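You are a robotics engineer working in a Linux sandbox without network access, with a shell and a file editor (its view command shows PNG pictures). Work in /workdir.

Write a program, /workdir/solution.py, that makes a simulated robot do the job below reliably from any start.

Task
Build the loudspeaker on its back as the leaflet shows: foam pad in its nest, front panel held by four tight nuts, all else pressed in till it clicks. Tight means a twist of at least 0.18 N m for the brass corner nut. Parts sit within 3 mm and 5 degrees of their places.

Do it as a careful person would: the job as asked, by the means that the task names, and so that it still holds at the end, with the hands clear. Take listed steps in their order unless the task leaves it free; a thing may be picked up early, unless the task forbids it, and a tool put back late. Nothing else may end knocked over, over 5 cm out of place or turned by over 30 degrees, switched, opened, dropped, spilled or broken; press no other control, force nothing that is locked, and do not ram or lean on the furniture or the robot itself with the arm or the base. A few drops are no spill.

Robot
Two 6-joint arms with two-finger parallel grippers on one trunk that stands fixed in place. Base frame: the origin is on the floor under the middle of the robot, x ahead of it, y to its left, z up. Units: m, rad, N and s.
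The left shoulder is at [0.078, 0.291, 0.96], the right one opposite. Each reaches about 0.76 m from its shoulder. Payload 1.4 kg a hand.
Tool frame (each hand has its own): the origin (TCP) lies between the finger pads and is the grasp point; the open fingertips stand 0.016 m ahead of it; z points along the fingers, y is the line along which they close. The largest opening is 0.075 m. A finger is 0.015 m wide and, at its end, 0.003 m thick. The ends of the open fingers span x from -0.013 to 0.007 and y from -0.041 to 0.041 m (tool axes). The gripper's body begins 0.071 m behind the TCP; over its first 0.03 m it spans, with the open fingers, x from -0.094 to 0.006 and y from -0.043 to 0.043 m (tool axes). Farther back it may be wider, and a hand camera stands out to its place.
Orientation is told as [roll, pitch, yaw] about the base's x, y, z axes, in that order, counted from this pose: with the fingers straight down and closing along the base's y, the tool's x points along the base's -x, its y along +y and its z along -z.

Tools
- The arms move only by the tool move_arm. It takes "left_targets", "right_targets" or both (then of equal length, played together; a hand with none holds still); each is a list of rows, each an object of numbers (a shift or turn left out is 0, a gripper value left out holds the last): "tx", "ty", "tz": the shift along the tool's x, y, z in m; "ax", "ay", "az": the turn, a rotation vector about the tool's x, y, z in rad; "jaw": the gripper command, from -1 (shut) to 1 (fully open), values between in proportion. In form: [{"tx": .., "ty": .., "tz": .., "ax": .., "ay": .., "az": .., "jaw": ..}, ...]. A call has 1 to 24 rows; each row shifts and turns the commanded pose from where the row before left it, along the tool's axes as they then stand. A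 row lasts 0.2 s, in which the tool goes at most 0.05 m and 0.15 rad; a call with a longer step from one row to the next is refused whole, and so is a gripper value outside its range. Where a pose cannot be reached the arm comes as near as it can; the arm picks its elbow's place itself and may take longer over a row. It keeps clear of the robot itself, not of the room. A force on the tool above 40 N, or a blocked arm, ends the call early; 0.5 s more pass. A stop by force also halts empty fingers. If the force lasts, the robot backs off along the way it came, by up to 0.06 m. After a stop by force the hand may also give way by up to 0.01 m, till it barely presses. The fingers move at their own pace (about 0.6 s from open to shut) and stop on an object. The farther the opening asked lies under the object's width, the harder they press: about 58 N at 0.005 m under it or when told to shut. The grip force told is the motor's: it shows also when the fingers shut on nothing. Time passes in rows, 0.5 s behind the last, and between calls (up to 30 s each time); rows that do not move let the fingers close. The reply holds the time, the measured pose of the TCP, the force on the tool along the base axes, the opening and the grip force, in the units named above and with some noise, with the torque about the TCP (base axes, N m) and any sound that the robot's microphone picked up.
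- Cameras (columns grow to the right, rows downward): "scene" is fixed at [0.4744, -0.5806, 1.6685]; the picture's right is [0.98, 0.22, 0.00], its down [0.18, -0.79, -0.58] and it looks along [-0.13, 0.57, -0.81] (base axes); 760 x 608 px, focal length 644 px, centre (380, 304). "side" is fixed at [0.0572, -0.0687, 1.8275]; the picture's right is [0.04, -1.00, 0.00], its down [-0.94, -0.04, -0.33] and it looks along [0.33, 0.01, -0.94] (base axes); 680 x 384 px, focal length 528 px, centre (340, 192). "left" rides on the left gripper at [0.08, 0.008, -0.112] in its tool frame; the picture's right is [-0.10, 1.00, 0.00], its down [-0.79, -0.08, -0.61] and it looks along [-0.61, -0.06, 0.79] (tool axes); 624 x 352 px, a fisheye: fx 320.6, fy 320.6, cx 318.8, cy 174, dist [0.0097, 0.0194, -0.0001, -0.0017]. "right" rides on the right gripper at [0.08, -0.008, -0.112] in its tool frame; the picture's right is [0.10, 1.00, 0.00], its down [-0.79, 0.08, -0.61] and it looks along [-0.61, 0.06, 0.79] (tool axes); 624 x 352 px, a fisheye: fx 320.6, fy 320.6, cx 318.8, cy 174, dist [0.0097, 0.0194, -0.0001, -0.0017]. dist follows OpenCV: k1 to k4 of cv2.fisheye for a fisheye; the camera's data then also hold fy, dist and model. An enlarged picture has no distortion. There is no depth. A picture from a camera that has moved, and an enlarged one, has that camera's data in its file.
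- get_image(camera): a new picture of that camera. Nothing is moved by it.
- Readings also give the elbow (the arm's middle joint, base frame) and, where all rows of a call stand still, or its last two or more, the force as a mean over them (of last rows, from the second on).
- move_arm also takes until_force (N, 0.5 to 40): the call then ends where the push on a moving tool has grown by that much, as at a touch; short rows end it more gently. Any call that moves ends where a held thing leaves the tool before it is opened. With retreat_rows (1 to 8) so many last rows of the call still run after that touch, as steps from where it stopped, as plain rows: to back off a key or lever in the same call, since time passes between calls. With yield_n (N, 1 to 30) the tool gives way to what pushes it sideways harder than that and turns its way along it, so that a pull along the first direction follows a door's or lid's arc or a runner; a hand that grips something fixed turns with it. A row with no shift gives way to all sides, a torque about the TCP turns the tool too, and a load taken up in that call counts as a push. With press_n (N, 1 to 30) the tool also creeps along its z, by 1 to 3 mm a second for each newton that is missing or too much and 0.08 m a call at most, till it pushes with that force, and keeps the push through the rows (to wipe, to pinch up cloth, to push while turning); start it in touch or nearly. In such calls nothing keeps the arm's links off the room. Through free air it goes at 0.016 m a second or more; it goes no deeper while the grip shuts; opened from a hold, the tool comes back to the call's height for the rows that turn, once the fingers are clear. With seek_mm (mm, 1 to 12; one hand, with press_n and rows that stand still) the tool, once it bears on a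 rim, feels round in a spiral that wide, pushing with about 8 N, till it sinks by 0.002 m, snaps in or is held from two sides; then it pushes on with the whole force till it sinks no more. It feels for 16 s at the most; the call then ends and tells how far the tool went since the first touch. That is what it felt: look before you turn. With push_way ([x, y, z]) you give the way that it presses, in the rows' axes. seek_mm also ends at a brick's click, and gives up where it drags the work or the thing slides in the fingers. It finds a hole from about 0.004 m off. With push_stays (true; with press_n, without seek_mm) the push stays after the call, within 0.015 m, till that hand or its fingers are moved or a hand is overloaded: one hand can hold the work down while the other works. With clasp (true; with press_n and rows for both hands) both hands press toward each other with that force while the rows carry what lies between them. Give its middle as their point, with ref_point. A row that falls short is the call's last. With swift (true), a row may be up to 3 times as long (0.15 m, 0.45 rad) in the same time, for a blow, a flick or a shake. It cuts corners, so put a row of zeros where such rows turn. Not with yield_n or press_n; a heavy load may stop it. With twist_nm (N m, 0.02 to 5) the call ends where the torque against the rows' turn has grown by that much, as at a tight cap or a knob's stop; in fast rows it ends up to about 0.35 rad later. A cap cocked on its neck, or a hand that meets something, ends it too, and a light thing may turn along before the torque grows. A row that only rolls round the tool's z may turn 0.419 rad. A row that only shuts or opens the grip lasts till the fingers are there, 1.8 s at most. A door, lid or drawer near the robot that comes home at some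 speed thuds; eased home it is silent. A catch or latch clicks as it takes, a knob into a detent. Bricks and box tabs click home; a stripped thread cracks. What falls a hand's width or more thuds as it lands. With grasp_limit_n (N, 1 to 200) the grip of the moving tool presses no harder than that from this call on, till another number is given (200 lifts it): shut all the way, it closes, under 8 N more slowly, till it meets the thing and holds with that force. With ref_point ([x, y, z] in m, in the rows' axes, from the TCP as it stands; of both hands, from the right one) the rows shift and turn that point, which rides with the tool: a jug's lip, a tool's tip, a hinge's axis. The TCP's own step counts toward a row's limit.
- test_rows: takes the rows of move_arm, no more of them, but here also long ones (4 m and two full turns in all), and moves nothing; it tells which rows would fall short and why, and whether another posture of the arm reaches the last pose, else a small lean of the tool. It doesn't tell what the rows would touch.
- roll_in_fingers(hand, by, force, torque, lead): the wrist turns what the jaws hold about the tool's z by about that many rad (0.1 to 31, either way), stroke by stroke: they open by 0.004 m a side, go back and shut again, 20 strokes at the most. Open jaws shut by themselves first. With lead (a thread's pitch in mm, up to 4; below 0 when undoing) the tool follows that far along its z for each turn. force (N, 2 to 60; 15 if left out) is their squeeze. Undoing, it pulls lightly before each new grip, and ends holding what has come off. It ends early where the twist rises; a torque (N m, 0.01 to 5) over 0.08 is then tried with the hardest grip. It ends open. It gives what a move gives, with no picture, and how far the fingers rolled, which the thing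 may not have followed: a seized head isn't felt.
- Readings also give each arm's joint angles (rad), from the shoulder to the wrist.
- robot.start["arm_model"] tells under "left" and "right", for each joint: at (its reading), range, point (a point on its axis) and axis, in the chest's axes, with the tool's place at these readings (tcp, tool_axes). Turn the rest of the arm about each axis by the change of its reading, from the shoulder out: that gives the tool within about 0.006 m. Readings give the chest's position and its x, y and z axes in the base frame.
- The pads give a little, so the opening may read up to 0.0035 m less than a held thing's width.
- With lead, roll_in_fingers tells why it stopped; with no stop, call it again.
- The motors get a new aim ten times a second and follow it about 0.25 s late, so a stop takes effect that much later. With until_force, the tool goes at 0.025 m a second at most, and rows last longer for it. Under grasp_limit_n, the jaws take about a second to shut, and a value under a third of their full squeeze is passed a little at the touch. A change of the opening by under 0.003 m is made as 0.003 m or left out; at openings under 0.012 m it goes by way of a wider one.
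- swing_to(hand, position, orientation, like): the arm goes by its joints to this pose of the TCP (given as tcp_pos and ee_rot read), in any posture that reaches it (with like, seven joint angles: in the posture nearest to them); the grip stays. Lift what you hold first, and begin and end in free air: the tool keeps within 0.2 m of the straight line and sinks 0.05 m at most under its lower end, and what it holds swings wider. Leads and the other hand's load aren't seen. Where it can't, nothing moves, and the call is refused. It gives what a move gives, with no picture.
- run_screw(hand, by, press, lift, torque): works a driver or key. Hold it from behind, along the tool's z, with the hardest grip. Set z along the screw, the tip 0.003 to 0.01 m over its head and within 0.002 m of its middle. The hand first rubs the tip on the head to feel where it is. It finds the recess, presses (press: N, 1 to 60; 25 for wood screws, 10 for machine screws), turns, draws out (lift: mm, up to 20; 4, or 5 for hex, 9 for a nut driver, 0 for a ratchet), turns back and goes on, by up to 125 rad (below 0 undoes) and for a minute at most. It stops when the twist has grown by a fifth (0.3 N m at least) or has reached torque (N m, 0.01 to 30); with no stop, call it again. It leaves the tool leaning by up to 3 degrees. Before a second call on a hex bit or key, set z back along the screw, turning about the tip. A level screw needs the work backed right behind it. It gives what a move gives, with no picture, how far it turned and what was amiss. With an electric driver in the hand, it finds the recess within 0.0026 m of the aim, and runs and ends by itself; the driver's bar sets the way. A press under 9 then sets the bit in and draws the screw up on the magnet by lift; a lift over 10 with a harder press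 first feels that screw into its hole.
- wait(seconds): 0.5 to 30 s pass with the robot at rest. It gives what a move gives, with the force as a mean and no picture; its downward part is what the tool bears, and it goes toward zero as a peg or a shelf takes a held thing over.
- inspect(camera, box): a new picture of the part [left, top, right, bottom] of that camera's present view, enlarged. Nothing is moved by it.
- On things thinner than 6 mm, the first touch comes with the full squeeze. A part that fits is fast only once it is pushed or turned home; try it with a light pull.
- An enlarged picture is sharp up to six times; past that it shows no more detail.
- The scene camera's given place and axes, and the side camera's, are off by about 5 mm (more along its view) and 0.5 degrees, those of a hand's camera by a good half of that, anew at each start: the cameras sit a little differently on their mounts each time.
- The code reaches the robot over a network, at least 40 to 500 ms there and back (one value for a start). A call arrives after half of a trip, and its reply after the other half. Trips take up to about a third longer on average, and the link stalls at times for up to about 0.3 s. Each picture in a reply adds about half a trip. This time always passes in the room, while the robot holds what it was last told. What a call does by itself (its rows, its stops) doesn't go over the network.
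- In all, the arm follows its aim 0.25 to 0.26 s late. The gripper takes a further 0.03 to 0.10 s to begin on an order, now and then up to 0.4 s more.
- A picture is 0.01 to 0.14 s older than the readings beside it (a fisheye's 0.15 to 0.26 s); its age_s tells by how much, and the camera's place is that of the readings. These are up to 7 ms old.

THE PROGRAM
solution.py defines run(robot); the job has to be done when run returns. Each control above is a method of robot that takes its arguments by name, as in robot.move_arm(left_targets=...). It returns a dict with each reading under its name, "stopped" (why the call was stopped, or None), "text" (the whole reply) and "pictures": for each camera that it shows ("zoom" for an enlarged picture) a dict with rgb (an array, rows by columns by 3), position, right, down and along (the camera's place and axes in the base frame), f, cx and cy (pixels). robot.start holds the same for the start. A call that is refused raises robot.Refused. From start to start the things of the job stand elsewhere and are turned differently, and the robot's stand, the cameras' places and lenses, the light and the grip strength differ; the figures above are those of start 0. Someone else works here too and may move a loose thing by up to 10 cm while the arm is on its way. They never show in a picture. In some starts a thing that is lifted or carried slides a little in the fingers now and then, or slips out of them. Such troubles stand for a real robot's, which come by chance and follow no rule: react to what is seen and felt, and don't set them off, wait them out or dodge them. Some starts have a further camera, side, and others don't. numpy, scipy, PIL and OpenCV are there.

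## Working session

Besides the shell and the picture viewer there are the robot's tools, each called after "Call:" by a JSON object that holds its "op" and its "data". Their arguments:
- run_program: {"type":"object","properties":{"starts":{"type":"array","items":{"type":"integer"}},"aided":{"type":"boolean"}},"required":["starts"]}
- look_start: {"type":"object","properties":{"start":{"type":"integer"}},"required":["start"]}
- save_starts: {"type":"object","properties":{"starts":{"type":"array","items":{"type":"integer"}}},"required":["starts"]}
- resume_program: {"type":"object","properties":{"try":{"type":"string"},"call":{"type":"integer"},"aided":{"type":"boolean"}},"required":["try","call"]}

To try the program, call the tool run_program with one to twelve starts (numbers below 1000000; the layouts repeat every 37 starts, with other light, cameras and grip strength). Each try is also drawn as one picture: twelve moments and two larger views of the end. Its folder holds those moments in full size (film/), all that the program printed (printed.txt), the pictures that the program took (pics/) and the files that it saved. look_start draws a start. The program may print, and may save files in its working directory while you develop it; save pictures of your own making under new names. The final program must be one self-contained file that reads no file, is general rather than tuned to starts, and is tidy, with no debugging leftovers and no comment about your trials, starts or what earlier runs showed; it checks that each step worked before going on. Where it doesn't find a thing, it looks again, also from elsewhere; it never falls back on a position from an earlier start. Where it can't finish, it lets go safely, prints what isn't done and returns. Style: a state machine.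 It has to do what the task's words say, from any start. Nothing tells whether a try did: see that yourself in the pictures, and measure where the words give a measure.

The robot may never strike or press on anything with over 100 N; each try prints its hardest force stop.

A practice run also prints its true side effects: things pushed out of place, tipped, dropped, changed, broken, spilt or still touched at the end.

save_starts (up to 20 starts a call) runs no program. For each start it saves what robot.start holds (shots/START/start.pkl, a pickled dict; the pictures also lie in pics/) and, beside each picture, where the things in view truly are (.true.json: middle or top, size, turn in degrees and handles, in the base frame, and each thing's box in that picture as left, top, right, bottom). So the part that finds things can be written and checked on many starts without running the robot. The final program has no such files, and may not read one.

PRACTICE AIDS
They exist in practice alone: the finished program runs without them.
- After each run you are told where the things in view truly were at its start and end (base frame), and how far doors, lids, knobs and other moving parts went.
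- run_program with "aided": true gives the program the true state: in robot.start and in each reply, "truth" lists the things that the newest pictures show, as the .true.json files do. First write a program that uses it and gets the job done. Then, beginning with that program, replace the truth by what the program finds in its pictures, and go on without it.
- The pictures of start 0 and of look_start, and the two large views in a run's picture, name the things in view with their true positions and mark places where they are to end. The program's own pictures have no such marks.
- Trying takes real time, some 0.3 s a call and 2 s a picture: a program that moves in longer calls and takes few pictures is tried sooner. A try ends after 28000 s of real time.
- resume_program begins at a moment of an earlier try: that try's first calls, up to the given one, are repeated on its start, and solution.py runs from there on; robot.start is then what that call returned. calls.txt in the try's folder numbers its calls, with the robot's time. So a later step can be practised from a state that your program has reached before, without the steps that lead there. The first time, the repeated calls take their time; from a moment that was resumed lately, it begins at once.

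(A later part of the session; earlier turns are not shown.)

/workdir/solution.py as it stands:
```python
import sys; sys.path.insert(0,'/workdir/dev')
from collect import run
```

Call:
{"op": "run_program", "data": {"starts": [0,1,2,3,4,5,6,7,8,9,10,11], "aided": true}}

```text
start 0: the program ran to its end; ended at 153 s after 96 calls; force stops 0; side effects: none; picture: runs/024_start0/film.png
truly, at the start (base frame, m): yellow foam pad middle [0.551, 0.369, 0.784], turned -90.0 degrees; cream front panel middle [0.476, 0.222, 0.789], turned -90.0 degrees; green crossover board middle [0.337, 0.389, 0.785], turned -90.0 degrees; blue capacitor middle [0.326, 0.311, 0.779], turned 12.0 degrees; brass corner nut middle [0.371, -0.086, 0.776], turned -90.0 degrees; brass corner nut middle [0.344, -0.112, 0.776], turned -170.0 degrees; brass corner nut middle [0.371, -0.202, 0.776], turned -90.0 degrees; brass corner nut middle [0.371, -0.26, 0.776], turned -90.0 degrees; woofer middle [0.556, -0.116, 0.803], turned -90.0 degrees; silver trim ring middle [0.556, -0.256, 0.775], turned -90.0 degrees; tweeter middle [0.375, -0.319, 0.786], turned -124.0 degrees; grey port tube middle [0.424, -0.206, 0.785], turned -145.0 degrees; grey port tube middle [0.431, -0.047, 0.785], turned 86.0 degrees; speaker cabinet middle [0.476, 0.044, 0.823], turned -90.0 degrees; speaker work board middle [0.476, 0.044, 0.773], turned -90.0 degrees
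truly, at the end (base frame, m): yellow foam pad middle [0.551, 0.369, 0.784], turned -90.0 degrees; cream front panel middle [0.476, 0.222, 0.789], turned -90.0 degrees; green crossover board middle [0.337, 0.389, 0.785], turned -90.0 degrees; blue capacitor middle [0.328, 0.31, 0.779], turned -27.0 degrees; brass corner nut middle [0.371, -0.086, 0.776], turned -90.0 degrees; brass corner nut middle [0.344, -0.112, 0.776], turned -170.0 degrees; brass corner nut middle [0.371, -0.202, 0.776], turned -90.0 degrees; brass corner nut middle [0.371, -0.26, 0.776], turned -90.0 degrees; woofer middle [0.556, -0.116, 0.803], turned -90.0 degrees; silver trim ring middle [0.556, -0.256, 0.775], turned -90.0 degrees; tweeter middle [0.375, -0.319, 0.786], turned -124.0 degrees; grey port tube middle [0.422, -0.202, 0.784], turned 136.0 degrees; grey port tube middle [0.425, -0.047, 0.784], turned 166.0 degrees; speaker cabinet middle [0.476, 0.044, 0.823], turned -90.0 degrees; speaker work board middle [0.476, 0.044, 0.773], turned -90.0 degrees; coffee pot middle [0.67, -0.363, 0.805], turned 90.0 degrees
scene (608, 760, 3) 1561.1
scene (608, 760, 3) 2118.1
scene (608, 760, 3) 2499.0
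side (384, 680, 3) 1205.8
side (384, 680, 3) 1213.0
side (384, 680, 3) 1220.3
fingers right True [ 1.55 -2.48 -0.65] [1, 1, 1, 1, 1, 1]
touch right 15/5/0 ['2.1 (4.9 N)', '1.9 (5.2 N)', '1.7 (8.8 N)']
fingers left True [-0.01  1.04 -1.87] [1, 1, 1, 1, 1, 1, 1]
touch left -0/5/0 ['2.8 (3.7 N)', '3.2 (4.5 N)', '2.3 (7.7 N)']

start 1: the program ran to its end; ended at 182 s after 96 calls; force stops 0; side effects: none; picture: runs/024_start1/film.png
truly, at the start (base frame, m): yellow foam pad middle [0.551, 0.319, 0.784], turned -90.0 degrees; cream front panel middle [0.476, 0.172, 0.789], turned -90.0 degrees; green crossover board middle [0.336, 0.333, 0.785], turned 135.0 degrees; blue capacitor middle [0.332, 0.016, 0.779], turned -28.0 degrees; brass corner nut middle [0.347, -0.105, 0.776], turned -114.0 degrees; brass corner nut middle [0.342, -0.17, 0.776], turned 35.0 degrees; brass corner nut middle [0.344, -0.25, 0.776], turned 167.0 degrees; brass corner nut middle [0.371, -0.31, 0.776], turned -90.0 degrees; woofer middle [0.556, -0.166, 0.803], turned -90.0 degrees; silver trim ring middle [0.556, -0.306, 0.775], turned -90.0 degrees; tweeter middle [0.409, -0.137, 0.786], turned -5.0 degrees; grey port tube middle [0.44, -0.324, 0.784], turned -126.0 degrees; grey port tube middle [0.413, -0.23, 0.784], turned 163.0 degrees; speaker cabinet middle [0.476, -0.006, 0.823], turned -90.0 degrees; speaker work board middle [0.476, -0.006, 0.773], turned -90.0 degrees
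truly, at the end (base frame, m): yellow foam pad middle [0.551, 0.319, 0.784], turned -90.0 degrees; cream front panel middle [0.476, 0.172, 0.789], turned -90.0 degrees; green crossover board middle [0.336, 0.333, 0.785], turned 134.0 degrees; blue capacitor middle [0.332, 0.016, 0.779], turned -28.0 degrees; brass corner nut middle [0.347, -0.105, 0.776], turned -114.0 degrees; brass corner nut middle [0.342, -0.17, 0.776], turned 35.0 degrees; brass corner nut middle [0.344, -0.25, 0.776], turned 167.0 degrees; brass corner nut middle [0.371, -0.31, 0.776], turned -90.0 degrees; woofer middle [0.556, -0.166, 0.803], turned -90.0 degrees; silver trim ring middle [0.556, -0.306, 0.775], turned -90.0 degrees; tweeter middle [0.409, -0.137, 0.786], turned -5.0 degrees; grey port tube middle [0.44, -0.324, 0.784], turned -126.0 degrees; grey port tube middle [0.413, -0.23, 0.784], turned 163.0 degrees; speaker cabinet middle [0.476, -0.006, 0.823], turned -90.0 degrees; speaker work board middle [0.476, -0.006, 0.773], turned -90.0 degrees; loudspeaker leaflet middle [0.728, -0.1, 0.893], turned -90.0 degrees
truly, parts that move: lighter trigger slides from 0 (shut) to 3 (open) mm: -0 at the start, -0 to -0 on the way, -0 at the end
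scene (608, 760, 3) 2715.6
scene (608, 760, 3) 2604.2
scene (608, 760, 3) 2501.6
side (384, 680, 3) 956.0
side (384, 680, 3) 1277.5
side (384, 680, 3) 1683.9
fingers right True [-1.85  0.33 -0.23] [1, 1, 1, 1, 1, 1]
touch right 15/5/0 ['2.3 (5.5 N)', '2.2 (6.2 N)', '2.1 (6.7 N)']
fingers left True [-0.7   0.04 -3.73] [1, 1, 1, 1, 1, 1]
touch left -15/5/0 ['2.0 (1.3 N)', '1.9 (4.5 N)', '1.2 (5.2 N)']

start 2: the program ran to its end; ended at 175 s after 95 calls; force stops 0; side effects: none; picture: runs/024_start2/film.png
truly, at the start (base frame, m): yellow foam pad middle [0.533, 0.358, 0.784], turned 113.0 degrees; cream front panel middle [0.476, 0.222, 0.789], turned -90.0 degrees; green crossover board middle [0.328, 0.375, 0.785], turned 123.0 degrees; blue capacitor middle [0.45, 0.416, 0.779], turned -21.0 degrees; brass corner nut middle [0.371, -0.086, 0.776], turned -90.0 degrees; brass corner nut middle [0.371, -0.144, 0.776], turned -90.0 degrees; brass corner nut middle [0.371, -0.202, 0.776], turned -90.0 degrees; brass corner nut middle [0.371, -0.26, 0.776], turned -90.0 degrees; woofer middle [0.556, -0.116, 0.803], turned -90.0 degrees; silver trim ring middle [0.556, -0.256, 0.775], turned -90.0 degrees; tweeter middle [0.411, -0.111, 0.786], turned -163.0 degrees; grey port tube middle [0.398, -0.329, 0.783], turned -10.0 degrees; grey port tube middle [0.452, -0.324, 0.785], turned -117.0 degrees; speaker cabinet middle [0.476, 0.044, 0.823], turned -90.0 degrees; speaker work board middle [0.476, 0.044, 0.773], turned -90.0 degrees
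truly, at the end (base frame, m): yellow foam pad middle [0.533, 0.358, 0.784], turned 113.0 degrees; cream front panel middle [0.476, 0.222, 0.789], turned -90.0 degrees; green crossover board middle [0.328, 0.375, 0.785], turned 123.0 degrees; blue capacitor middle [0.387, 0.338, 0.779], turned 159.0 degrees; brass corner nut middle [0.371, -0.086, 0.776], turned -90.0 degrees; brass corner nut middle [0.371, -0.144, 0.776], turned -90.0 degrees; brass corner nut middle [0.371, -0.202, 0.776], turned -90.0 degrees; brass corner nut middle [0.371, -0.26, 0.776], turned -90.0 degrees; woofer middle [0.556, -0.116, 0.803], turned -90.0 degrees; silver trim ring middle [0.556, -0.256, 0.775], turned -90.0 degrees; tweeter middle [0.411, -0.111, 0.786], turned -163.0 degrees; grey port tube middle [0.399, -0.329, 0.783], turned -10.0 degrees; grey port tube middle [0.448, -0.321, 0.784], turned 167.0 degrees; coffee pot middle [0.67, -0.363, 0.805], turned 90.0 degrees; speaker cabinet middle [0.476, 0.044, 0.823], turned -90.0 degrees; speaker work board middle [0.476, 0.044, 0.773], turned -90.0 degrees
truly, parts that move: lighter trigger slides from 0 (shut) to 3 (open) mm: -0 at the start, -0 to -0 on the way, -0 at the end
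scene (608, 760, 3) 1731.1
scene (608, 760, 3) 1731.1
scene (608, 760, 3) 1717.2
side (384, 680, 3) 1041.4
side (384, 680, 3) 1538.7
side (384, 680, 3) 2189.7
skip (-110, 290, 190) time: 35.1
left_tcp_pos: [0.2211, 0.5208, 1.0362]
left_ee_ro
fingers right True [ 2.04 -1.09 -0.06] [1, 1, 1, 1, 1]
touch right -0/5/0 ['2.7 (0.8 N)', '2.2 (2.8 N)', '2.1 (4.3 N)']
fingers left True [-0.09 -0.41 -2.15] [1, 1, 1, 1, 1, 1, 1]
touch left -0/5/0 ['1.4 (1.9 N)', '1.4 (2.6 N)', '1.1 (5.4 N)']

start 3: the program ran to its end; ended at 181 s after 105 calls; force stops 0; side effects: none; picture: runs/024_start3/film.png
truly, at the start (base frame, m): yellow foam pad middle [0.451, 0.319, 0.784], turned -90.0 degrees; cream front panel middle [0.376, 0.172, 0.789], turned -90.0 degrees; green crossover board middle [0.351, 0.365, 0.785], turned -125.0 degrees; blue capacitor middle [0.235, 0.19, 0.779], turned -96.0 degrees; brass corner nut middle [0.273, -0.112, 0.776], turned 5.0 degrees; brass corner nut middle [0.274, -0.177, 0.776], turned 151.0 degrees; brass corner nut middle [0.271, -0.252, 0.776], turned -90.0 degrees; brass corner nut middle [0.271, -0.31, 0.776], turned -90.0 degrees; woofer middle [0.456, -0.166, 0.803], turned -90.0 degrees; silver trim ring middle [0.456, -0.306, 0.775], turned -90.0 degrees; tweeter middle [0.338, -0.112, 0.786], turned 138.0 degrees; grey port tube middle [0.32, -0.359, 0.785], turned 28.0 degrees; grey port tube middle [0.296, -0.23, 0.785], turned 166.0 degrees; speaker cabinet middle [0.376, -0.006, 0.823], turned -90.0 degrees; speaker work board middle [0.376, -0.006, 0.773], turned -90.0 degrees; loudspeaker leaflet middle [0.632, -0.095, 0.893], turned -91.0 degrees
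truly, at the end (base frame, m): yellow foam pad middle [0.451, 0.319, 0.784], turned -90.0 degrees; cream front panel middle [0.376, 0.172, 0.789], turned -90.0 degrees; green crossover board middle [0.351, 0.365, 0.785], turned -125.0 degrees; blue capacitor middle [0.236, 0.189, 0.779], turned -30.0 degrees; brass corner nut middle [0.273, -0.112, 0.776], turned 5.0 degrees; brass corner nut middle [0.274, -0.177, 0.776], turned 151.0 degrees; brass corner nut middle [0.271, -0.252, 0.776], turned -90.0 degrees; brass corner nut middle [0.271, -0.31, 0.776], turned -90.0 degrees; woofer middle [0.456, -0.166, 0.803], turned -90.0 degrees; silver trim ring middle [0.418, -0.25, 0.775], turned -87.0 degrees; tweeter middle [0.338, -0.112, 0.786], turned 138.0 degrees; grey port tube middle [0.317, -0.355, 0.784], turned 107.0 degrees; grey port tube middle [0.296, -0.235, 0.784], turned -116.0 degrees; speaker cabinet middle [0.376, -0.006, 0.823], turned -90.0 degrees; speaker work board middle [0.376, -0.006, 0.773], turned -90.0 degrees; coffee pot middle [0.57, -0.413, 0.805], turned 90.0 degrees
truly, parts that move: lighter trigger slides from 0 (shut) to 3 (open) mm: -0 at the start, -0 to -0 on the way, -0 at the end
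scene (608, 760, 3) 1920.0
scene (608, 760, 3) 1895.9
scene (608, 760, 3) 1864.7
side (384, 680, 3) 1731.3
side (384, 680, 3) 2411.5
side (384, 680, 3) 2869.7
fingers right True [ 1.75  1.09 -7.78] [1, 1, 1, 1, 1, 1, 1, 1, 1]
touch right -45/5/0 ['2.4 (4.9 N)', '2.3 (5.2 N)', '2.1 (7.5 N)']
fingers left True [ 1.59 -1.42 -6.28] [1, 1, 1, 1, 1, 1, 1, 1]
touch left -30/5/0 ['2.3 (2.5 N)', '2.0 (5.4 N)', '1.5 (7.6 N)']

start 4: the program ran to its end; ended at 207 s after 104 calls; force stops 0; side effects: none; picture: runs/024_start4/film.png
truly, at the start (base frame, m): yellow foam pad middle [0.401, 0.369, 0.784], turned -90.0 degrees; cream front panel middle [0.326, 0.222, 0.789], turned -90.0 degrees; green crossover board middle [0.225, 0.429, 0.785], turned 121.0 degrees; blue capacitor middle [0.189, 0.121, 0.779], turned 63.0 degrees; brass corner nut middle [0.221, -0.086, 0.776], turned -90.0 degrees; brass corner nut middle [0.221, -0.144, 0.776], turned -90.0 degrees; brass corner nut middle [0.221, -0.202, 0.776], turned -90.0 degrees; brass corner nut middle [0.221, -0.26, 0.776], turned -90.0 degrees; woofer middle [0.406, -0.116, 0.803], turned -90.0 degrees; silver trim ring middle [0.406, -0.256, 0.775], turned -90.0 degrees; tweeter middle [0.283, -0.287, 0.786], turned 172.0 degrees; grey port tube middle [0.312, -0.106, 0.785], turned -93.0 degrees; grey port tube middle [0.247, -0.06, 0.785], turned 174.0 degrees; speaker cabinet middle [0.326, 0.044, 0.823], turned -90.0 degrees; speaker work board middle [0.326, 0.044, 0.773], turned -90.0 degrees; loudspeaker leaflet middle [0.578, -0.05, 0.893], turned -90.0 degrees
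truly, at the end (base frame, m): yellow foam pad middle [0.401, 0.369, 0.784], turned -90.0 degrees; cream front panel middle [0.326, 0.222, 0.789], turned -90.0 degrees; green crossover board middle [0.225, 0.429, 0.785], turned 121.0 degrees; blue capacitor middle [0.191, 0.121, 0.779], turned -7.0 degrees; brass corner nut middle [0.221, -0.086, 0.776], turned -90.0 degrees; brass corner nut middle [0.221, -0.144, 0.776], turned -90.0 degrees; brass corner nut middle [0.221, -0.202, 0.776], turned -90.0 degrees; brass corner nut middle [0.221, -0.26, 0.776], turned -90.0 degrees; woofer middle [0.406, -0.116, 0.803], turned -90.0 degrees; silver trim ring middle [0.406, -0.256, 0.775], turned -90.0 degrees; tweeter middle [0.283, -0.287, 0.786], turned 172.0 degrees; grey port tube middle [0.317, -0.106, 0.784], turned -14.0 degrees; grey port tube middle [0.247, -0.065, 0.784], turned -107.0 degrees; speaker cabinet middle [0.326, 0.044, 0.823], turned -90.0 degrees; speaker work board middle [0.326, 0.044, 0.773], turned -90.0 degrees; loudspeaker leaflet middle [0.578, -0.05, 0.893], turned -90.0 degrees
truly, parts that move: lighter trigger slides from 0 (shut) to 3 (open) mm: -0 at the start, -0 to -0 on the way, -0 at the end; music box lid turns from 0 (shut) to 100 (open) degrees: -0 at the start, -0 to -0 on the way, -0 at the end
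scene (608, 760, 3) 1980.2
scene (608, 760, 3) 1948.9
scene (608, 760, 3) 1911.1
side (384, 680, 3) 3116.4
side (384, 680, 3) 3751.2
side (384, 680, 3) 4403.6
fingers right True [ 2.18 -1.3  -2.5 ] [1, 1, 1, 1, 1, 1, 1, 1]
touch right 90/5/0 ['2.4 (3.9 N)', '2.5 (3.9 N)', '1.9 (7.2 N)']
fingers left True [-2.97  0.33  2.49] [1, 1, 1, 1, 1, 1, 1, 1, 1]
touch left 15/5/0 ['3.1 (8.3 N)', '3.0 (9.7 N)', '3.0 (13.2 N)']
skip capacitor y; short by 0.017 m and 0.0 rad)
right joints allow a turn about the tool's z of: [4.014, -0.175]
chest position: [-0.0, 0.0001, 0.9598]
chest axes: [[1.0, 0.0, 0.0], [0.0, 1.0, 0.0], [0.0, 0.0, 1.0]]

start 5: the program ran to its end; ended at 170 s after 103 calls; force stops 0; side effects: none; picture: runs/024_start5/film.png
truly, at the start (base frame, m): yellow foam pad middle [0.494, 0.39, 0.784], turned 8.0 degrees; cream front panel middle [0.426, 0.222, 0.789], turned -90.0 degrees; green crossover board middle [0.339, 0.415, 0.785], turned -143.0 degrees; blue capacitor middle [0.326, 0.347, 0.779], turned -39.0 degrees; brass corner nut middle [0.321, -0.086, 0.776], turned -90.0 degrees; brass corner nut middle [0.321, -0.144, 0.776], turned -90.0 degrees; brass corner nut middle [0.321, -0.202, 0.776], turned -90.0 degrees; brass corner nut middle [0.321, -0.26, 0.776], turned -90.0 degrees; woofer middle [0.506, -0.116, 0.803], turned -90.0 degrees; silver trim ring middle [0.506, -0.256, 0.775], turned -90.0 degrees; tweeter middle [0.37, -0.277, 0.786], turned 49.0 degrees; grey port tube middle [0.386, -0.063, 0.785], turned 124.0 degrees; grey port tube middle [0.287, -0.321, 0.785], turned -63.0 degrees; speaker cabinet middle [0.426, 0.044, 0.823], turned -90.0 degrees; speaker work board middle [0.426, 0.044,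 0.773], turned -90.0 degrees; loudspeaker leaflet middle [0.68, -0.045, 0.893], turned -90.0 degrees
truly, at the end (base frame, m): yellow foam pad middle [0.494, 0.39, 0.784], turned 8.0 degrees; cream front panel middle [0.426, 0.222, 0.789], turned -90.0 degrees; green crossover board middle [0.339, 0.415, 0.785], turned -143.0 degrees; blue capacitor middle [0.327, 0.348, 0.779], turned 47.0 degrees; brass corner nut middle [0.321, -0.086, 0.776], turned -90.0 degrees; brass corner nut middle [0.321, -0.144, 0.776], turned -90.0 degrees; brass corner nut middle [0.321, -0.202, 0.776], turned -90.0 degrees; brass corner nut middle [0.321, -0.26, 0.776], turned -90.0 degrees; woofer middle [0.506, -0.116, 0.803], turned -90.0 degrees; silver trim ring middle [0.506, -0.256, 0.775], turned -90.0 degrees; tweeter middle [0.37, -0.277, 0.786], turned 49.0 degrees; grey port tube middle [0.391, -0.061, 0.784], turned 45.0 degrees; grey port tube middle [0.287, -0.321, 0.785], turned -64.0 degrees; coffee pot middle [0.62, -0.363, 0.805], turned 90.0 degrees; speaker cabinet middle [0.426, 0.044, 0.823], turned -90.0 degrees; speaker work board middle [0.426, 0.044, 0.773], turned -90.0 degrees
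truly, parts that move: lighter trigger slides from 0 (shut) to 3 (open) mm: -0 at the start, -0 to -0 on the way, -0 at the end
scene (608, 760, 3) 1597.4
scene (608, 760, 3) 2051.5
scene (608, 760, 3) 2428.8
side (384, 680, 3) 1060.5
side (384, 680, 3) 1208.8
side (384, 680, 3) 1371.9
fingers right True [-0.03 -1.37 -3.84] [1, 1, 1, 1, 1, 1, 1, 1]
touch right 30/5/0 ['1.0 (1.1 N)', '0.8 (3.8 N)', '0.7 (6.2 N)']
fingers left True [-1.72 -1.81  3.16] [1, 1, 1, 1, 1, 1, 1, 1, 1]
touch left -15/5/0 ['2.9 (3.0 N)', '2.9 (4.1 N)', '2.6 (6.2 N)']

start 6: the program ran to its end; ended at 150 s after 86 calls; force stops 0; side effects: none; picture: runs/024_start6/film.png
truly, at the start (base frame, m): yellow foam pad middle [0.551, 0.319, 0.784], turned -90.0 degrees; cream front panel middle [0.476, 0.172, 0.789], turned -90.0 degrees; green crossover board middle [0.357, 0.318, 0.785], turned -87.0 degrees; blue capacitor middle [0.659, 0.359, 0.768], turned -31.0 degrees; brass corner nut middle [0.371, -0.136, 0.776], turned -90.0 degrees; brass corner nut middle [0.36, -0.195, 0.776], turned -54.0 degrees; brass corner nut middle [0.371, -0.252, 0.776], turned -90.0 degrees; brass corner nut middle [0.371, -0.279, 0.776], turned -120.0 degrees; woofer middle [0.556, -0.166, 0.803], turned -90.0 degrees; silver trim ring middle [0.556, -0.306, 0.775], turned -90.0 degrees; tweeter middle [0.429, -0.181, 0.786], turned -113.0 degrees; grey port tube middle [0.329, 0.074, 0.785], turned 83.0 degrees; grey port tube middle [0.438, -0.365, 0.785], turned -64.0 degrees; speaker cabinet middle [0.476, -0.006, 0.823], turned -90.0 degrees; speaker work board middle [0.476, -0.006, 0.773], turned -90.0 degrees
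truly, at the end (base frame, m): yellow foam pad middle [0.551, 0.319, 0.784], turned -90.0 degrees; cream front panel middle [0.476, 0.172, 0.789], turned -90.0 degrees; green crossover board middle [0.357, 0.318, 0.785], turned -87.0 degrees; blue capacitor middle [0.659, 0.359, 0.768], turned -31.0 degrees; brass corner nut middle [0.371, -0.136, 0.776], turned -90.0 degrees; brass corner nut middle [0.36, -0.195, 0.776], turned -54.0 degrees; brass corner nut middle [0.371, -0.252, 0.776], turned -90.0 degrees; brass corner nut middle [0.371, -0.279, 0.776], turned -120.0 degrees; woofer middle [0.556, -0.166, 0.803], turned -90.0 degrees; silver trim ring middle [0.556, -0.306, 0.775], turned -90.0 degrees; tweeter middle [0.429, -0.181, 0.786], turned -113.0 degrees; grey port tube middle [0.334, 0.073, 0.784], turned 4.0 degrees; grey port tube middle [0.433, -0.367, 0.784], turned -143.0 degrees; coffee pot middle [0.67, -0.413, 0.805], turned 90.0 degrees; speaker cabinet middle [0.476, -0.006, 0.823], turned -90.0 degrees; speaker work board middle [0.476, -0.006, 0.773], turned -90.0 degrees
scene (608, 760, 3) 2188.9
scene (608, 760, 3) 2395.4
scene (608, 760, 3) 2631.2
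side (384, 680, 3) 1426.5
side (384, 680, 3) 1761.4
side (384, 680, 3) 2155.0
fingers right True [ 0.88  2.95 -3.49] [1, 1, 1, 1, 1, 1]
touch right 15/5/0 ['2.9 (3.8 N)', '2.6 (8.9 N)', '2.3 (9.4 N)']
fingers left True [-1.96  1.91  2.02] [1, 1, 1, 1, 1, 1]
touch left 15/5/0 ['3.8 (3.1 N)', '3.5 (3.1 N)', '3.1 (7.3 N)']
no view capacitor 1
no view capacitor -1

start 7: the program ran to its end; ended at 189 s after 97 calls; force stops 0; side effects: none; picture: runs/024_start7/film.png
truly, at the start (base frame, m): yellow foam pad middle [0.495, 0.252, 0.784], turned 155.0 degrees; cream front panel middle [0.426, 0.072, 0.789], turned -90.0 degrees; green crossover board middle [0.308, 0.266, 0.785], turned 139.0 degrees; blue capacitor middle [0.397, 0.221, 0.779], turned 168.0 degrees; brass corner nut middle [0.321, -0.236, 0.776], turned -90.0 degrees; brass corner nut middle [0.321, -0.294, 0.776], turned -90.0 degrees; brass corner nut middle [0.321, -0.352, 0.776], turned -90.0 degrees; brass corner nut middle [0.321, -0.41, 0.776], turned -90.0 degrees; woofer middle [0.506, -0.266, 0.803], turned -90.0 degrees; silver trim ring middle [0.506, -0.406, 0.775], turned -90.0 degrees; tweeter middle [0.398, -0.246, 0.786], turned -90.0 degrees; grey port tube middle [0.514, -0.48, 0.785], turned -19.0 degrees; grey port tube middle [0.395, -0.461, 0.785], turned 3.0 degrees; speaker cabinet middle [0.426, -0.106, 0.823], turned -90.0 degrees; speaker work board middle [0.426, -0.106, 0.773], turned -90.0 degrees; loudspeaker leaflet middle [0.688, -0.185, 0.893], turned -89.0 degrees
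truly, at the end (base frame, m): yellow foam pad middle [0.495, 0.252, 0.784], turned 156.0 degrees; cream front panel middle [0.426, 0.072, 0.789], turned -90.0 degrees; green crossover board middle [0.308, 0.266, 0.785], turned 139.0 degrees; blue capacitor middle [0.396, 0.219, 0.779], turned -108.0 degrees; brass corner nut middle [0.321, -0.236, 0.776], turned -90.0 degrees; brass corner nut middle [0.321, -0.294, 0.776], turned -90.0 degrees; brass corner nut middle [0.321, -0.352, 0.776], turned -90.0 degrees; brass corner nut middle [0.321, -0.41, 0.776], turned -90.0 degrees; woofer middle [0.506, -0.266, 0.803], turned -90.0 degrees; silver trim ring middle [0.506, -0.406, 0.775], turned -90.0 degrees; tweeter middle [0.398, -0.246, 0.786], turned -90.0 degrees; grey port tube middle [0.515, -0.512, 0.773], turned -89.0 degrees; grey port tube middle [0.395, -0.466, 0.784], turned -76.0 degrees; coffee pot middle [0.62, -0.513, 0.805], turned 90.0 degrees; speaker cabinet middle [0.426, -0.106, 0.823], turned -90.0 degrees; brown carton right bottom flap middle [0.43, -0.252, 0.546], turned to -0.0 degrees (shut 90.0, open 0.0)
truly, parts that move: lighter trigger slides from 0 (shut) to 3 (open) mm: -0 at the start, -0 to -0 on the way, -0 at the end; brown carton right bottom flap turns from 90 (shut) to 0 (open) degrees: -0 at the start, -0 to -0 on the way, -0 at the end; brown carton front bottom flap turns from 90 (shut) to 0 (open) degrees: 0 at the start, 0 to 0 on the way, 0 at the end
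scene (608, 760, 3) 1898.5
scene (608, 760, 3) 1835.8
scene (608, 760, 3) 1762.9
side (384, 680, 3) 1343.5
side (384, 680, 3) 1758.4
side (384, 680, 3) 2160.9
fingers right True [-2.65 -1.25  2.67] [1, 1, 1, 0, 0, 1, 1, 1]
touch right -75/5/0 ['2.4 (0.2 N)', '-0.0 (1.8 N)', '-0.0 (4.8 N)']
fingers left True [-1.77  1.07 -0.61] [1, 1, 1, 1, 1, 1]
touch left -15/5/0 ['3.3 (2.9 N)', '2.8 (5.1 N)', '2.1 (6.7 N)']

start 8: the program ran to its end; ended at 195 s after 96 calls; force stops 0; side effects: none; picture: runs/024_start8/film.png
truly, at the start (base frame, m): yellow foam pad middle [0.501, 0.419, 0.784], turned -90.0 degrees; cream front panel middle [0.426, 0.272, 0.789], turned -90.0 degrees; green crossover board middle [0.304, 0.428, 0.785], turned 158.0 degrees; blue capacitor middle [0.398, 0.459, 0.779], turned -73.0 degrees; brass corner nut middle [0.321, -0.036, 0.776], turned -90.0 degrees; brass corner nut middle [0.321, -0.094, 0.776], turned -90.0 degrees; brass corner nut middle [0.321, -0.152, 0.776], turned -90.0 degrees; brass corner nut middle [0.292, -0.211, 0.776], turned -135.0 degrees; woofer middle [0.506, -0.066, 0.803], turned -90.0 degrees; silver trim ring middle [0.506, -0.206, 0.775], turned -90.0 degrees; tweeter middle [0.461, -0.284, 0.786], turned 11.0 degrees; grey port tube middle [0.393, -0.243, 0.785], turned -91.0 degrees; grey port tube middle [0.355, -0.075, 0.785], turned 96.0 degrees; speaker cabinet middle [0.426, 0.094, 0.823], turned -90.0 degrees; speaker work board middle [0.426, 0.094, 0.773], turned -90.0 degrees
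truly, at the end (base frame, m): yellow foam pad middle [0.501, 0.419, 0.784], turned -90.0 degrees; cream front panel middle [0.426, 0.272, 0.789], turned -90.0 degrees; green crossover board middle [0.374, 0.393, 0.785], turned 157.0 degrees; blue capacitor middle [0.4, 0.459, 0.779], turned -4.0 degrees; brass corner nut middle [0.321, -0.036, 0.776], turned -90.0 degrees; brass corner nut middle [0.321, -0.094, 0.776], turned -90.0 degrees; brass corner nut middle [0.321, -0.152, 0.776], turned -90.0 degrees; brass corner nut middle [0.292, -0.211, 0.776], turned -135.0 degrees; woofer middle [0.506, -0.066, 0.803], turned -90.0 degrees; silver trim ring middle [0.506, -0.206, 0.775], turned -90.0 degrees; tweeter middle [0.461, -0.284, 0.786], turned 11.0 degrees; grey port tube middle [0.387, -0.243, 0.784], turned -170.0 degrees; grey port tube middle [0.35, -0.076, 0.784], turned 175.0 degrees; speaker cabinet middle [0.426, 0.094, 0.823], turned -90.0 degrees; speaker work board middle [0.426, 0.094, 0.773], turned -90.0 degrees; loudspeaker leaflet middle [0.689, 0.016, 0.893], turned -90.0 degrees
truly, parts that move: lighter trigger slides from 0 (shut) to 3 (open) mm: -0 at the start, -0 to -0 on the way, -0 at the end
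scene (608, 760, 3) 1815.9
scene (608, 760, 3) 1723.9
scene (608, 760, 3) 1627.8
side (384, 680, 3) 1216.0
side (384, 680, 3) 1651.1
side (384, 680, 3) 2213.1
fingers right True [4.54 0.75 1.65] [1, 1, 1, 1, 1, 1, 1]
touch right 15/5/0 ['2.0 (4.2 N)', '2.3 (4.5 N)', '2.0 (10.2 N)']
fingers left True [-2.79 -1.57  4.42] [1, 1, 1, 1, 1, 1, 1, 1]
touch left -15/5/0 ['6.8 (4.6 N)', '6.5 (5.5 N)', '6.1 (8.6 N)']
no view capacitor -1

start 9: the program ran to its end; ended at 177 s after 97 calls; force stops 0; side effects: none; picture: runs/024_start9/film.png
truly, at the start (base frame, m): yellow foam pad middle [0.551, 0.369, 0.784], turned -90.0 degrees; cream front panel middle [0.476, 0.222, 0.789], turned -90.0 degrees; green crossover board middle [0.328, 0.405, 0.785], turned -125.0 degrees; blue capacitor middle [0.425, 0.412, 0.779], turned -42.0 degrees; brass corner nut middle [0.371, -0.086, 0.776], turned -90.0 degrees; brass corner nut middle [0.371, -0.144, 0.776], turned -90.0 degrees; brass corner nut middle [0.371, -0.202, 0.776], turned -90.0 degrees; brass corner nut middle [0.371, -0.26, 0.776], turned -90.0 degrees; woofer middle [0.556, -0.116, 0.803], turned -90.0 degrees; silver trim ring middle [0.556, -0.256, 0.775], turned -90.0 degrees; tweeter middle [0.366, -0.305, 0.786], turned 125.0 degrees; grey port tube middle [0.404, -0.144, 0.785], turned -117.0 degrees; grey port tube middle [0.58, -0.323, 0.785], turned -3.0 degrees; speaker cabinet middle [0.476, 0.044, 0.823], turned -90.0 degrees; speaker work board middle [0.476, 0.044, 0.773], turned -90.0 degrees
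truly, at the end (base frame, m): yellow foam pad middle [0.551, 0.369, 0.784], turned -90.0 degrees; cream front panel middle [0.476, 0.222, 0.789], turned -90.0 degrees; green crossover board middle [0.328, 0.405, 0.785], turned -125.0 degrees; blue capacitor middle [0.424, 0.41, 0.779], turned -125.0 degrees; brass corner nut middle [0.371, -0.086, 0.776], turned -90.0 degrees; brass corner nut middle [0.371, -0.144, 0.776], turned -90.0 degrees; brass corner nut middle [0.371, -0.202, 0.776], turned -90.0 degrees; brass corner nut middle [0.371, -0.26, 0.776], turned -90.0 degrees; woofer middle [0.556, -0.116, 0.803], turned -90.0 degrees; silver trim ring middle [0.556, -0.256, 0.775], turned -90.0 degrees; tweeter middle [0.366, -0.305, 0.786], turned 125.0 degrees; grey port tube middle [0.4, -0.141, 0.784], turned 164.0 degrees; grey port tube middle [0.579, -0.329, 0.784], turned -82.0 degrees; coffee pot middle [0.67, -0.363, 0.805], turned 90.0 degrees; loudspeaker leaflet middle [0.74, -0.037, 0.893], turned -88.0 degrees; coffee mill middle [0.903, -0.39, 0.878], turned -90.0 degrees
truly, parts that move: lighter trigger slides from 0 (shut) to 3 (open) mm: -0 at the start, -0 to -0 on the way, -0 at the end
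scene (608, 760, 3) 2473.4
scene (608, 760, 3) 2115.8
scene (608, 760, 3) 1756.1
side (384, 680, 3) 1150.1
side (384, 680, 3) 1307.3
side (384, 680, 3) 1489.5
fingers right True [ 2.37 -1.27 -3.21] [1, 1, 1, 1, 1, 1]
touch right -15/5/0 ['2.5 (4.3 N)', '2.4 (3.9 N)', '2.0 (10.0 N)']
fingers left True [-2.9  -0.12  0.66] [1, 1, 1, 1, 1, 1, 1]
touch left 15/5/0 ['3.0 (4.7 N)', '3.0 (6.6 N)', '2.5 (9.8 N)']

start 10: the program ran to its end; ended at 160 s after 95 calls; force stops 0; side effects: none; picture: runs/024_start10/film.png
truly, at the start (base frame, m): yellow foam pad middle [0.551, 0.269, 0.784], turned -90.0 degrees; cream front panel middle [0.476, 0.122, 0.789], turned -90.0 degrees; green crossover board middle [0.336, 0.301, 0.785], turned 78.0 degrees; blue capacitor middle [0.328, 0.211, 0.779], turned -33.0 degrees; brass corner nut middle [0.371, -0.161, 0.776], turned 164.0 degrees; brass corner nut middle [0.371, -0.244, 0.776], turned -90.0 degrees; brass corner nut middle [0.371, -0.302, 0.776], turned -90.0 degrees; brass corner nut middle [0.371, -0.36, 0.776], turned -90.0 degrees; woofer middle [0.556, -0.216, 0.803], turned -90.0 degrees; silver trim ring middle [0.556, -0.356, 0.775], turned -90.0 degrees; tweeter middle [0.33, -0.005, 0.786], turned -91.0 degrees; grey port tube middle [0.448, -0.271, 0.79], turned -90.0 degrees; grey port tube middle [0.495, -0.448, 0.78], turned -78.0 degrees; speaker cabinet middle [0.476, -0.056, 0.823], turned -90.0 degrees; speaker work board middle [0.476, -0.056, 0.773], turned -90.0 degrees
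truly, at the end (base frame, m): yellow foam pad middle [0.551, 0.269, 0.784], turned -90.0 degrees; cream front panel middle [0.476, 0.122, 0.789], turned -90.0 degrees; green crossover board middle [0.336, 0.301, 0.785], turned 78.0 degrees; blue capacitor middle [0.328, 0.211, 0.779], turned -33.0 degrees; brass corner nut middle [0.371, -0.161, 0.776], turned 164.0 degrees; brass corner nut middle [0.371, -0.244, 0.776], turned -90.0 degrees; brass corner nut middle [0.371, -0.302, 0.776], turned -90.0 degrees; brass corner nut middle [0.371, -0.36, 0.776], turned -90.0 degrees; woofer middle [0.556, -0.216, 0.803], turned -90.0 degrees; silver trim ring middle [0.556, -0.356, 0.775], turned -90.0 degrees; tweeter middle [0.33, -0.005, 0.786], turned -91.0 degrees; grey port tube middle [0.448, -0.271, 0.79], turned -90.0 degrees; grey port tube middle [0.495, -0.448, 0.78], turned -79.0 degrees; coffee pot middle [0.67, -0.463, 0.805], turned 90.0 degrees; loudspeaker leaflet middle [0.742, -0.137, 0.893], turned -90.0 degrees; speaker cabinet middle [0.476, -0.056, 0.823], turned -90.0 degrees
truly, parts that move: lighter trigger slides from 0 (shut) to 3 (open) mm: -0 at the start, -0 to -0 on the way, -0 at the end
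scene (608, 760, 3) 2234.2
scene (608, 760, 3) 2333.2
scene (608, 760, 3) 2429.0
side (384, 680, 3) 1136.4
side (384, 680, 3) 1340.6
side (384, 680, 3) 1699.0
fingers right True [-1.47  0.5   0.55] [1, 1, 1, 1, 1, 1]
touch right 30/5/0 ['2.0 (1.6 N)', '2.5 (4.8 N)', '2.5 (5.1 N)']
fingers left True [ 1.54  1.4  -5.61] [1, 1, 1, 1, 1, 1]
touch left -0/5/0 ['3.2 (2.4 N)', '3.1 (6.1 N)', '2.8 (9.3 N)']

start 11: the program ran to its end; ended at 143 s after 87 calls; force stops 0; side effects: none; picture: runs/024_start11/film.png
truly, at the start (base frame, m): yellow foam pad middle [0.601, 0.369, 0.784], turned -90.0 degrees; cream front panel middle [0.526, 0.222, 0.789], turned -90.0 degrees; green crossover board middle [0.379, 0.425, 0.785], turned 92.0 degrees; blue capacitor middle [0.376, 0.145, 0.779], turned -79.0 degrees; brass corner nut middle [0.421, -0.086, 0.776], turned -90.0 degrees; brass corner nut middle [0.421, -0.144, 0.776], turned -90.0 degrees; brass corner nut middle [0.421, -0.202, 0.776], turned -90.0 degrees; brass corner nut middle [0.421, -0.26, 0.776], turned -90.0 degrees; woofer middle [0.606, -0.116, 0.803], turned -90.0 degrees; silver trim ring middle [0.606, -0.256, 0.775], turned -90.0 degrees; tweeter middle [0.471, -0.071, 0.786], turned -70.0 degrees; grey port tube middle [0.383, -0.32, 0.784], turned -162.0 degrees; grey port tube middle [0.448, -0.164, 0.784], turned -156.0 degrees; speaker cabinet middle [0.526, 0.044, 0.823], turned -90.0 degrees; speaker work board middle [0.526, 0.044, 0.773], turned -90.0 degrees
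truly, at the end (base frame, m): yellow foam pad middle [0.601, 0.369, 0.784], turned -90.0 degrees; cream front panel middle [0.526, 0.222, 0.789], turned -90.0 degrees; green crossover board middle [0.379, 0.425, 0.785], turned 92.0 degrees; blue capacitor middle [0.376, 0.145, 0.779], turned -84.0 degrees; brass corner nut middle [0.421, -0.086, 0.776], turned -90.0 degrees; brass corner nut middle [0.421, -0.144, 0.776], turned -90.0 degrees; brass corner nut middle [0.421, -0.202, 0.776], turned -90.0 degrees; brass corner nut middle [0.421, -0.26, 0.776], turned -90.0 degrees; woofer middle [0.606, -0.116, 0.803], turned -90.0 degrees; silver trim ring middle [0.606, -0.256, 0.775], turned -90.0 degrees; tweeter middle [0.471, -0.071, 0.786], turned -70.0 degrees; grey port tube middle [0.383, -0.32, 0.784], turned -162.0 degrees; grey port tube middle [0.448, -0.164, 0.784], turned -156.0 degrees; speaker cabinet middle [0.526, 0.044, 0.823], turned -90.0 degrees; speaker work board middle [0.526, 0.044, 0.773], turned -90.0 degrees; loudspeaker leaflet middle [0.787, -0.036, 0.893], turned -90.0 degrees
truly, parts that move: lighter trigger slides from 0 (shut) to 3 (open) mm: -0 at the start, -0 to -0 on the way, -0 at the end
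scene (608, 760, 3) 2021.0
scene (608, 760, 3) 1962.2
scene (608, 760, 3) 1854.3
side (384, 680, 3) 2183.8
side (384, 680, 3) 1553.4
side (384, 680, 3) 1011.3
fingers right True [-2.75 -3.25 -0.43] [1, 1, 1]
touch right -30/5/0 ['1.5 (0.7 N)', '-0.6 (2.3 N)', '-0.8 (4.5 N)']
fingers left True [ 2.26  1.41 -2.72] [1, 1, 1, 1, 1]
touch left -0/5/0 ['3.3 (2.1 N)', '3.1 (4.3 N)', '3.0 (5.4 N)']
```

```bash
cd /workdir; for d in $(ls -d runs/* | tail -12); do echo $d $(stat -c %y $d/solution.py | cut -c12-19) $(stat -c %y $d/printed.txt | cut -c12-19) $(tail -1 $d/calls.txt); done
```

```text
runs/024_start0 08:02:47 08:04:52 96 152.6 s wait
runs/024_start1 08:03:21 08:05:18 96 181.4 s wait
runs/024_start10 08:03:29 08:05:24 95 159.8 s wait
runs/024_start11 08:02:37 08:04:21 87 143.3 s wait
runs/024_start2 08:03:53 08:05:48 95 174.5 s wait
runs/024_start3 08:03:27 08:05:42 105 181.0 s wait
runs/024_start4 08:02:47 08:06:16 104 207.1 s wait
runs/024_start5 08:03:50 08:06:02 103 169.9 s wait
runs/024_start6 08:03:42 08:05:49 86 149.9 s wait
runs/024_start7 08:02:38 08:04:54 97 188.8 s wait
runs/024_start8 08:03:12 08:05:42 96 194.6 s wait
runs/024_start9 08:03:54 08:06:00 97 176.6 s wait
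```

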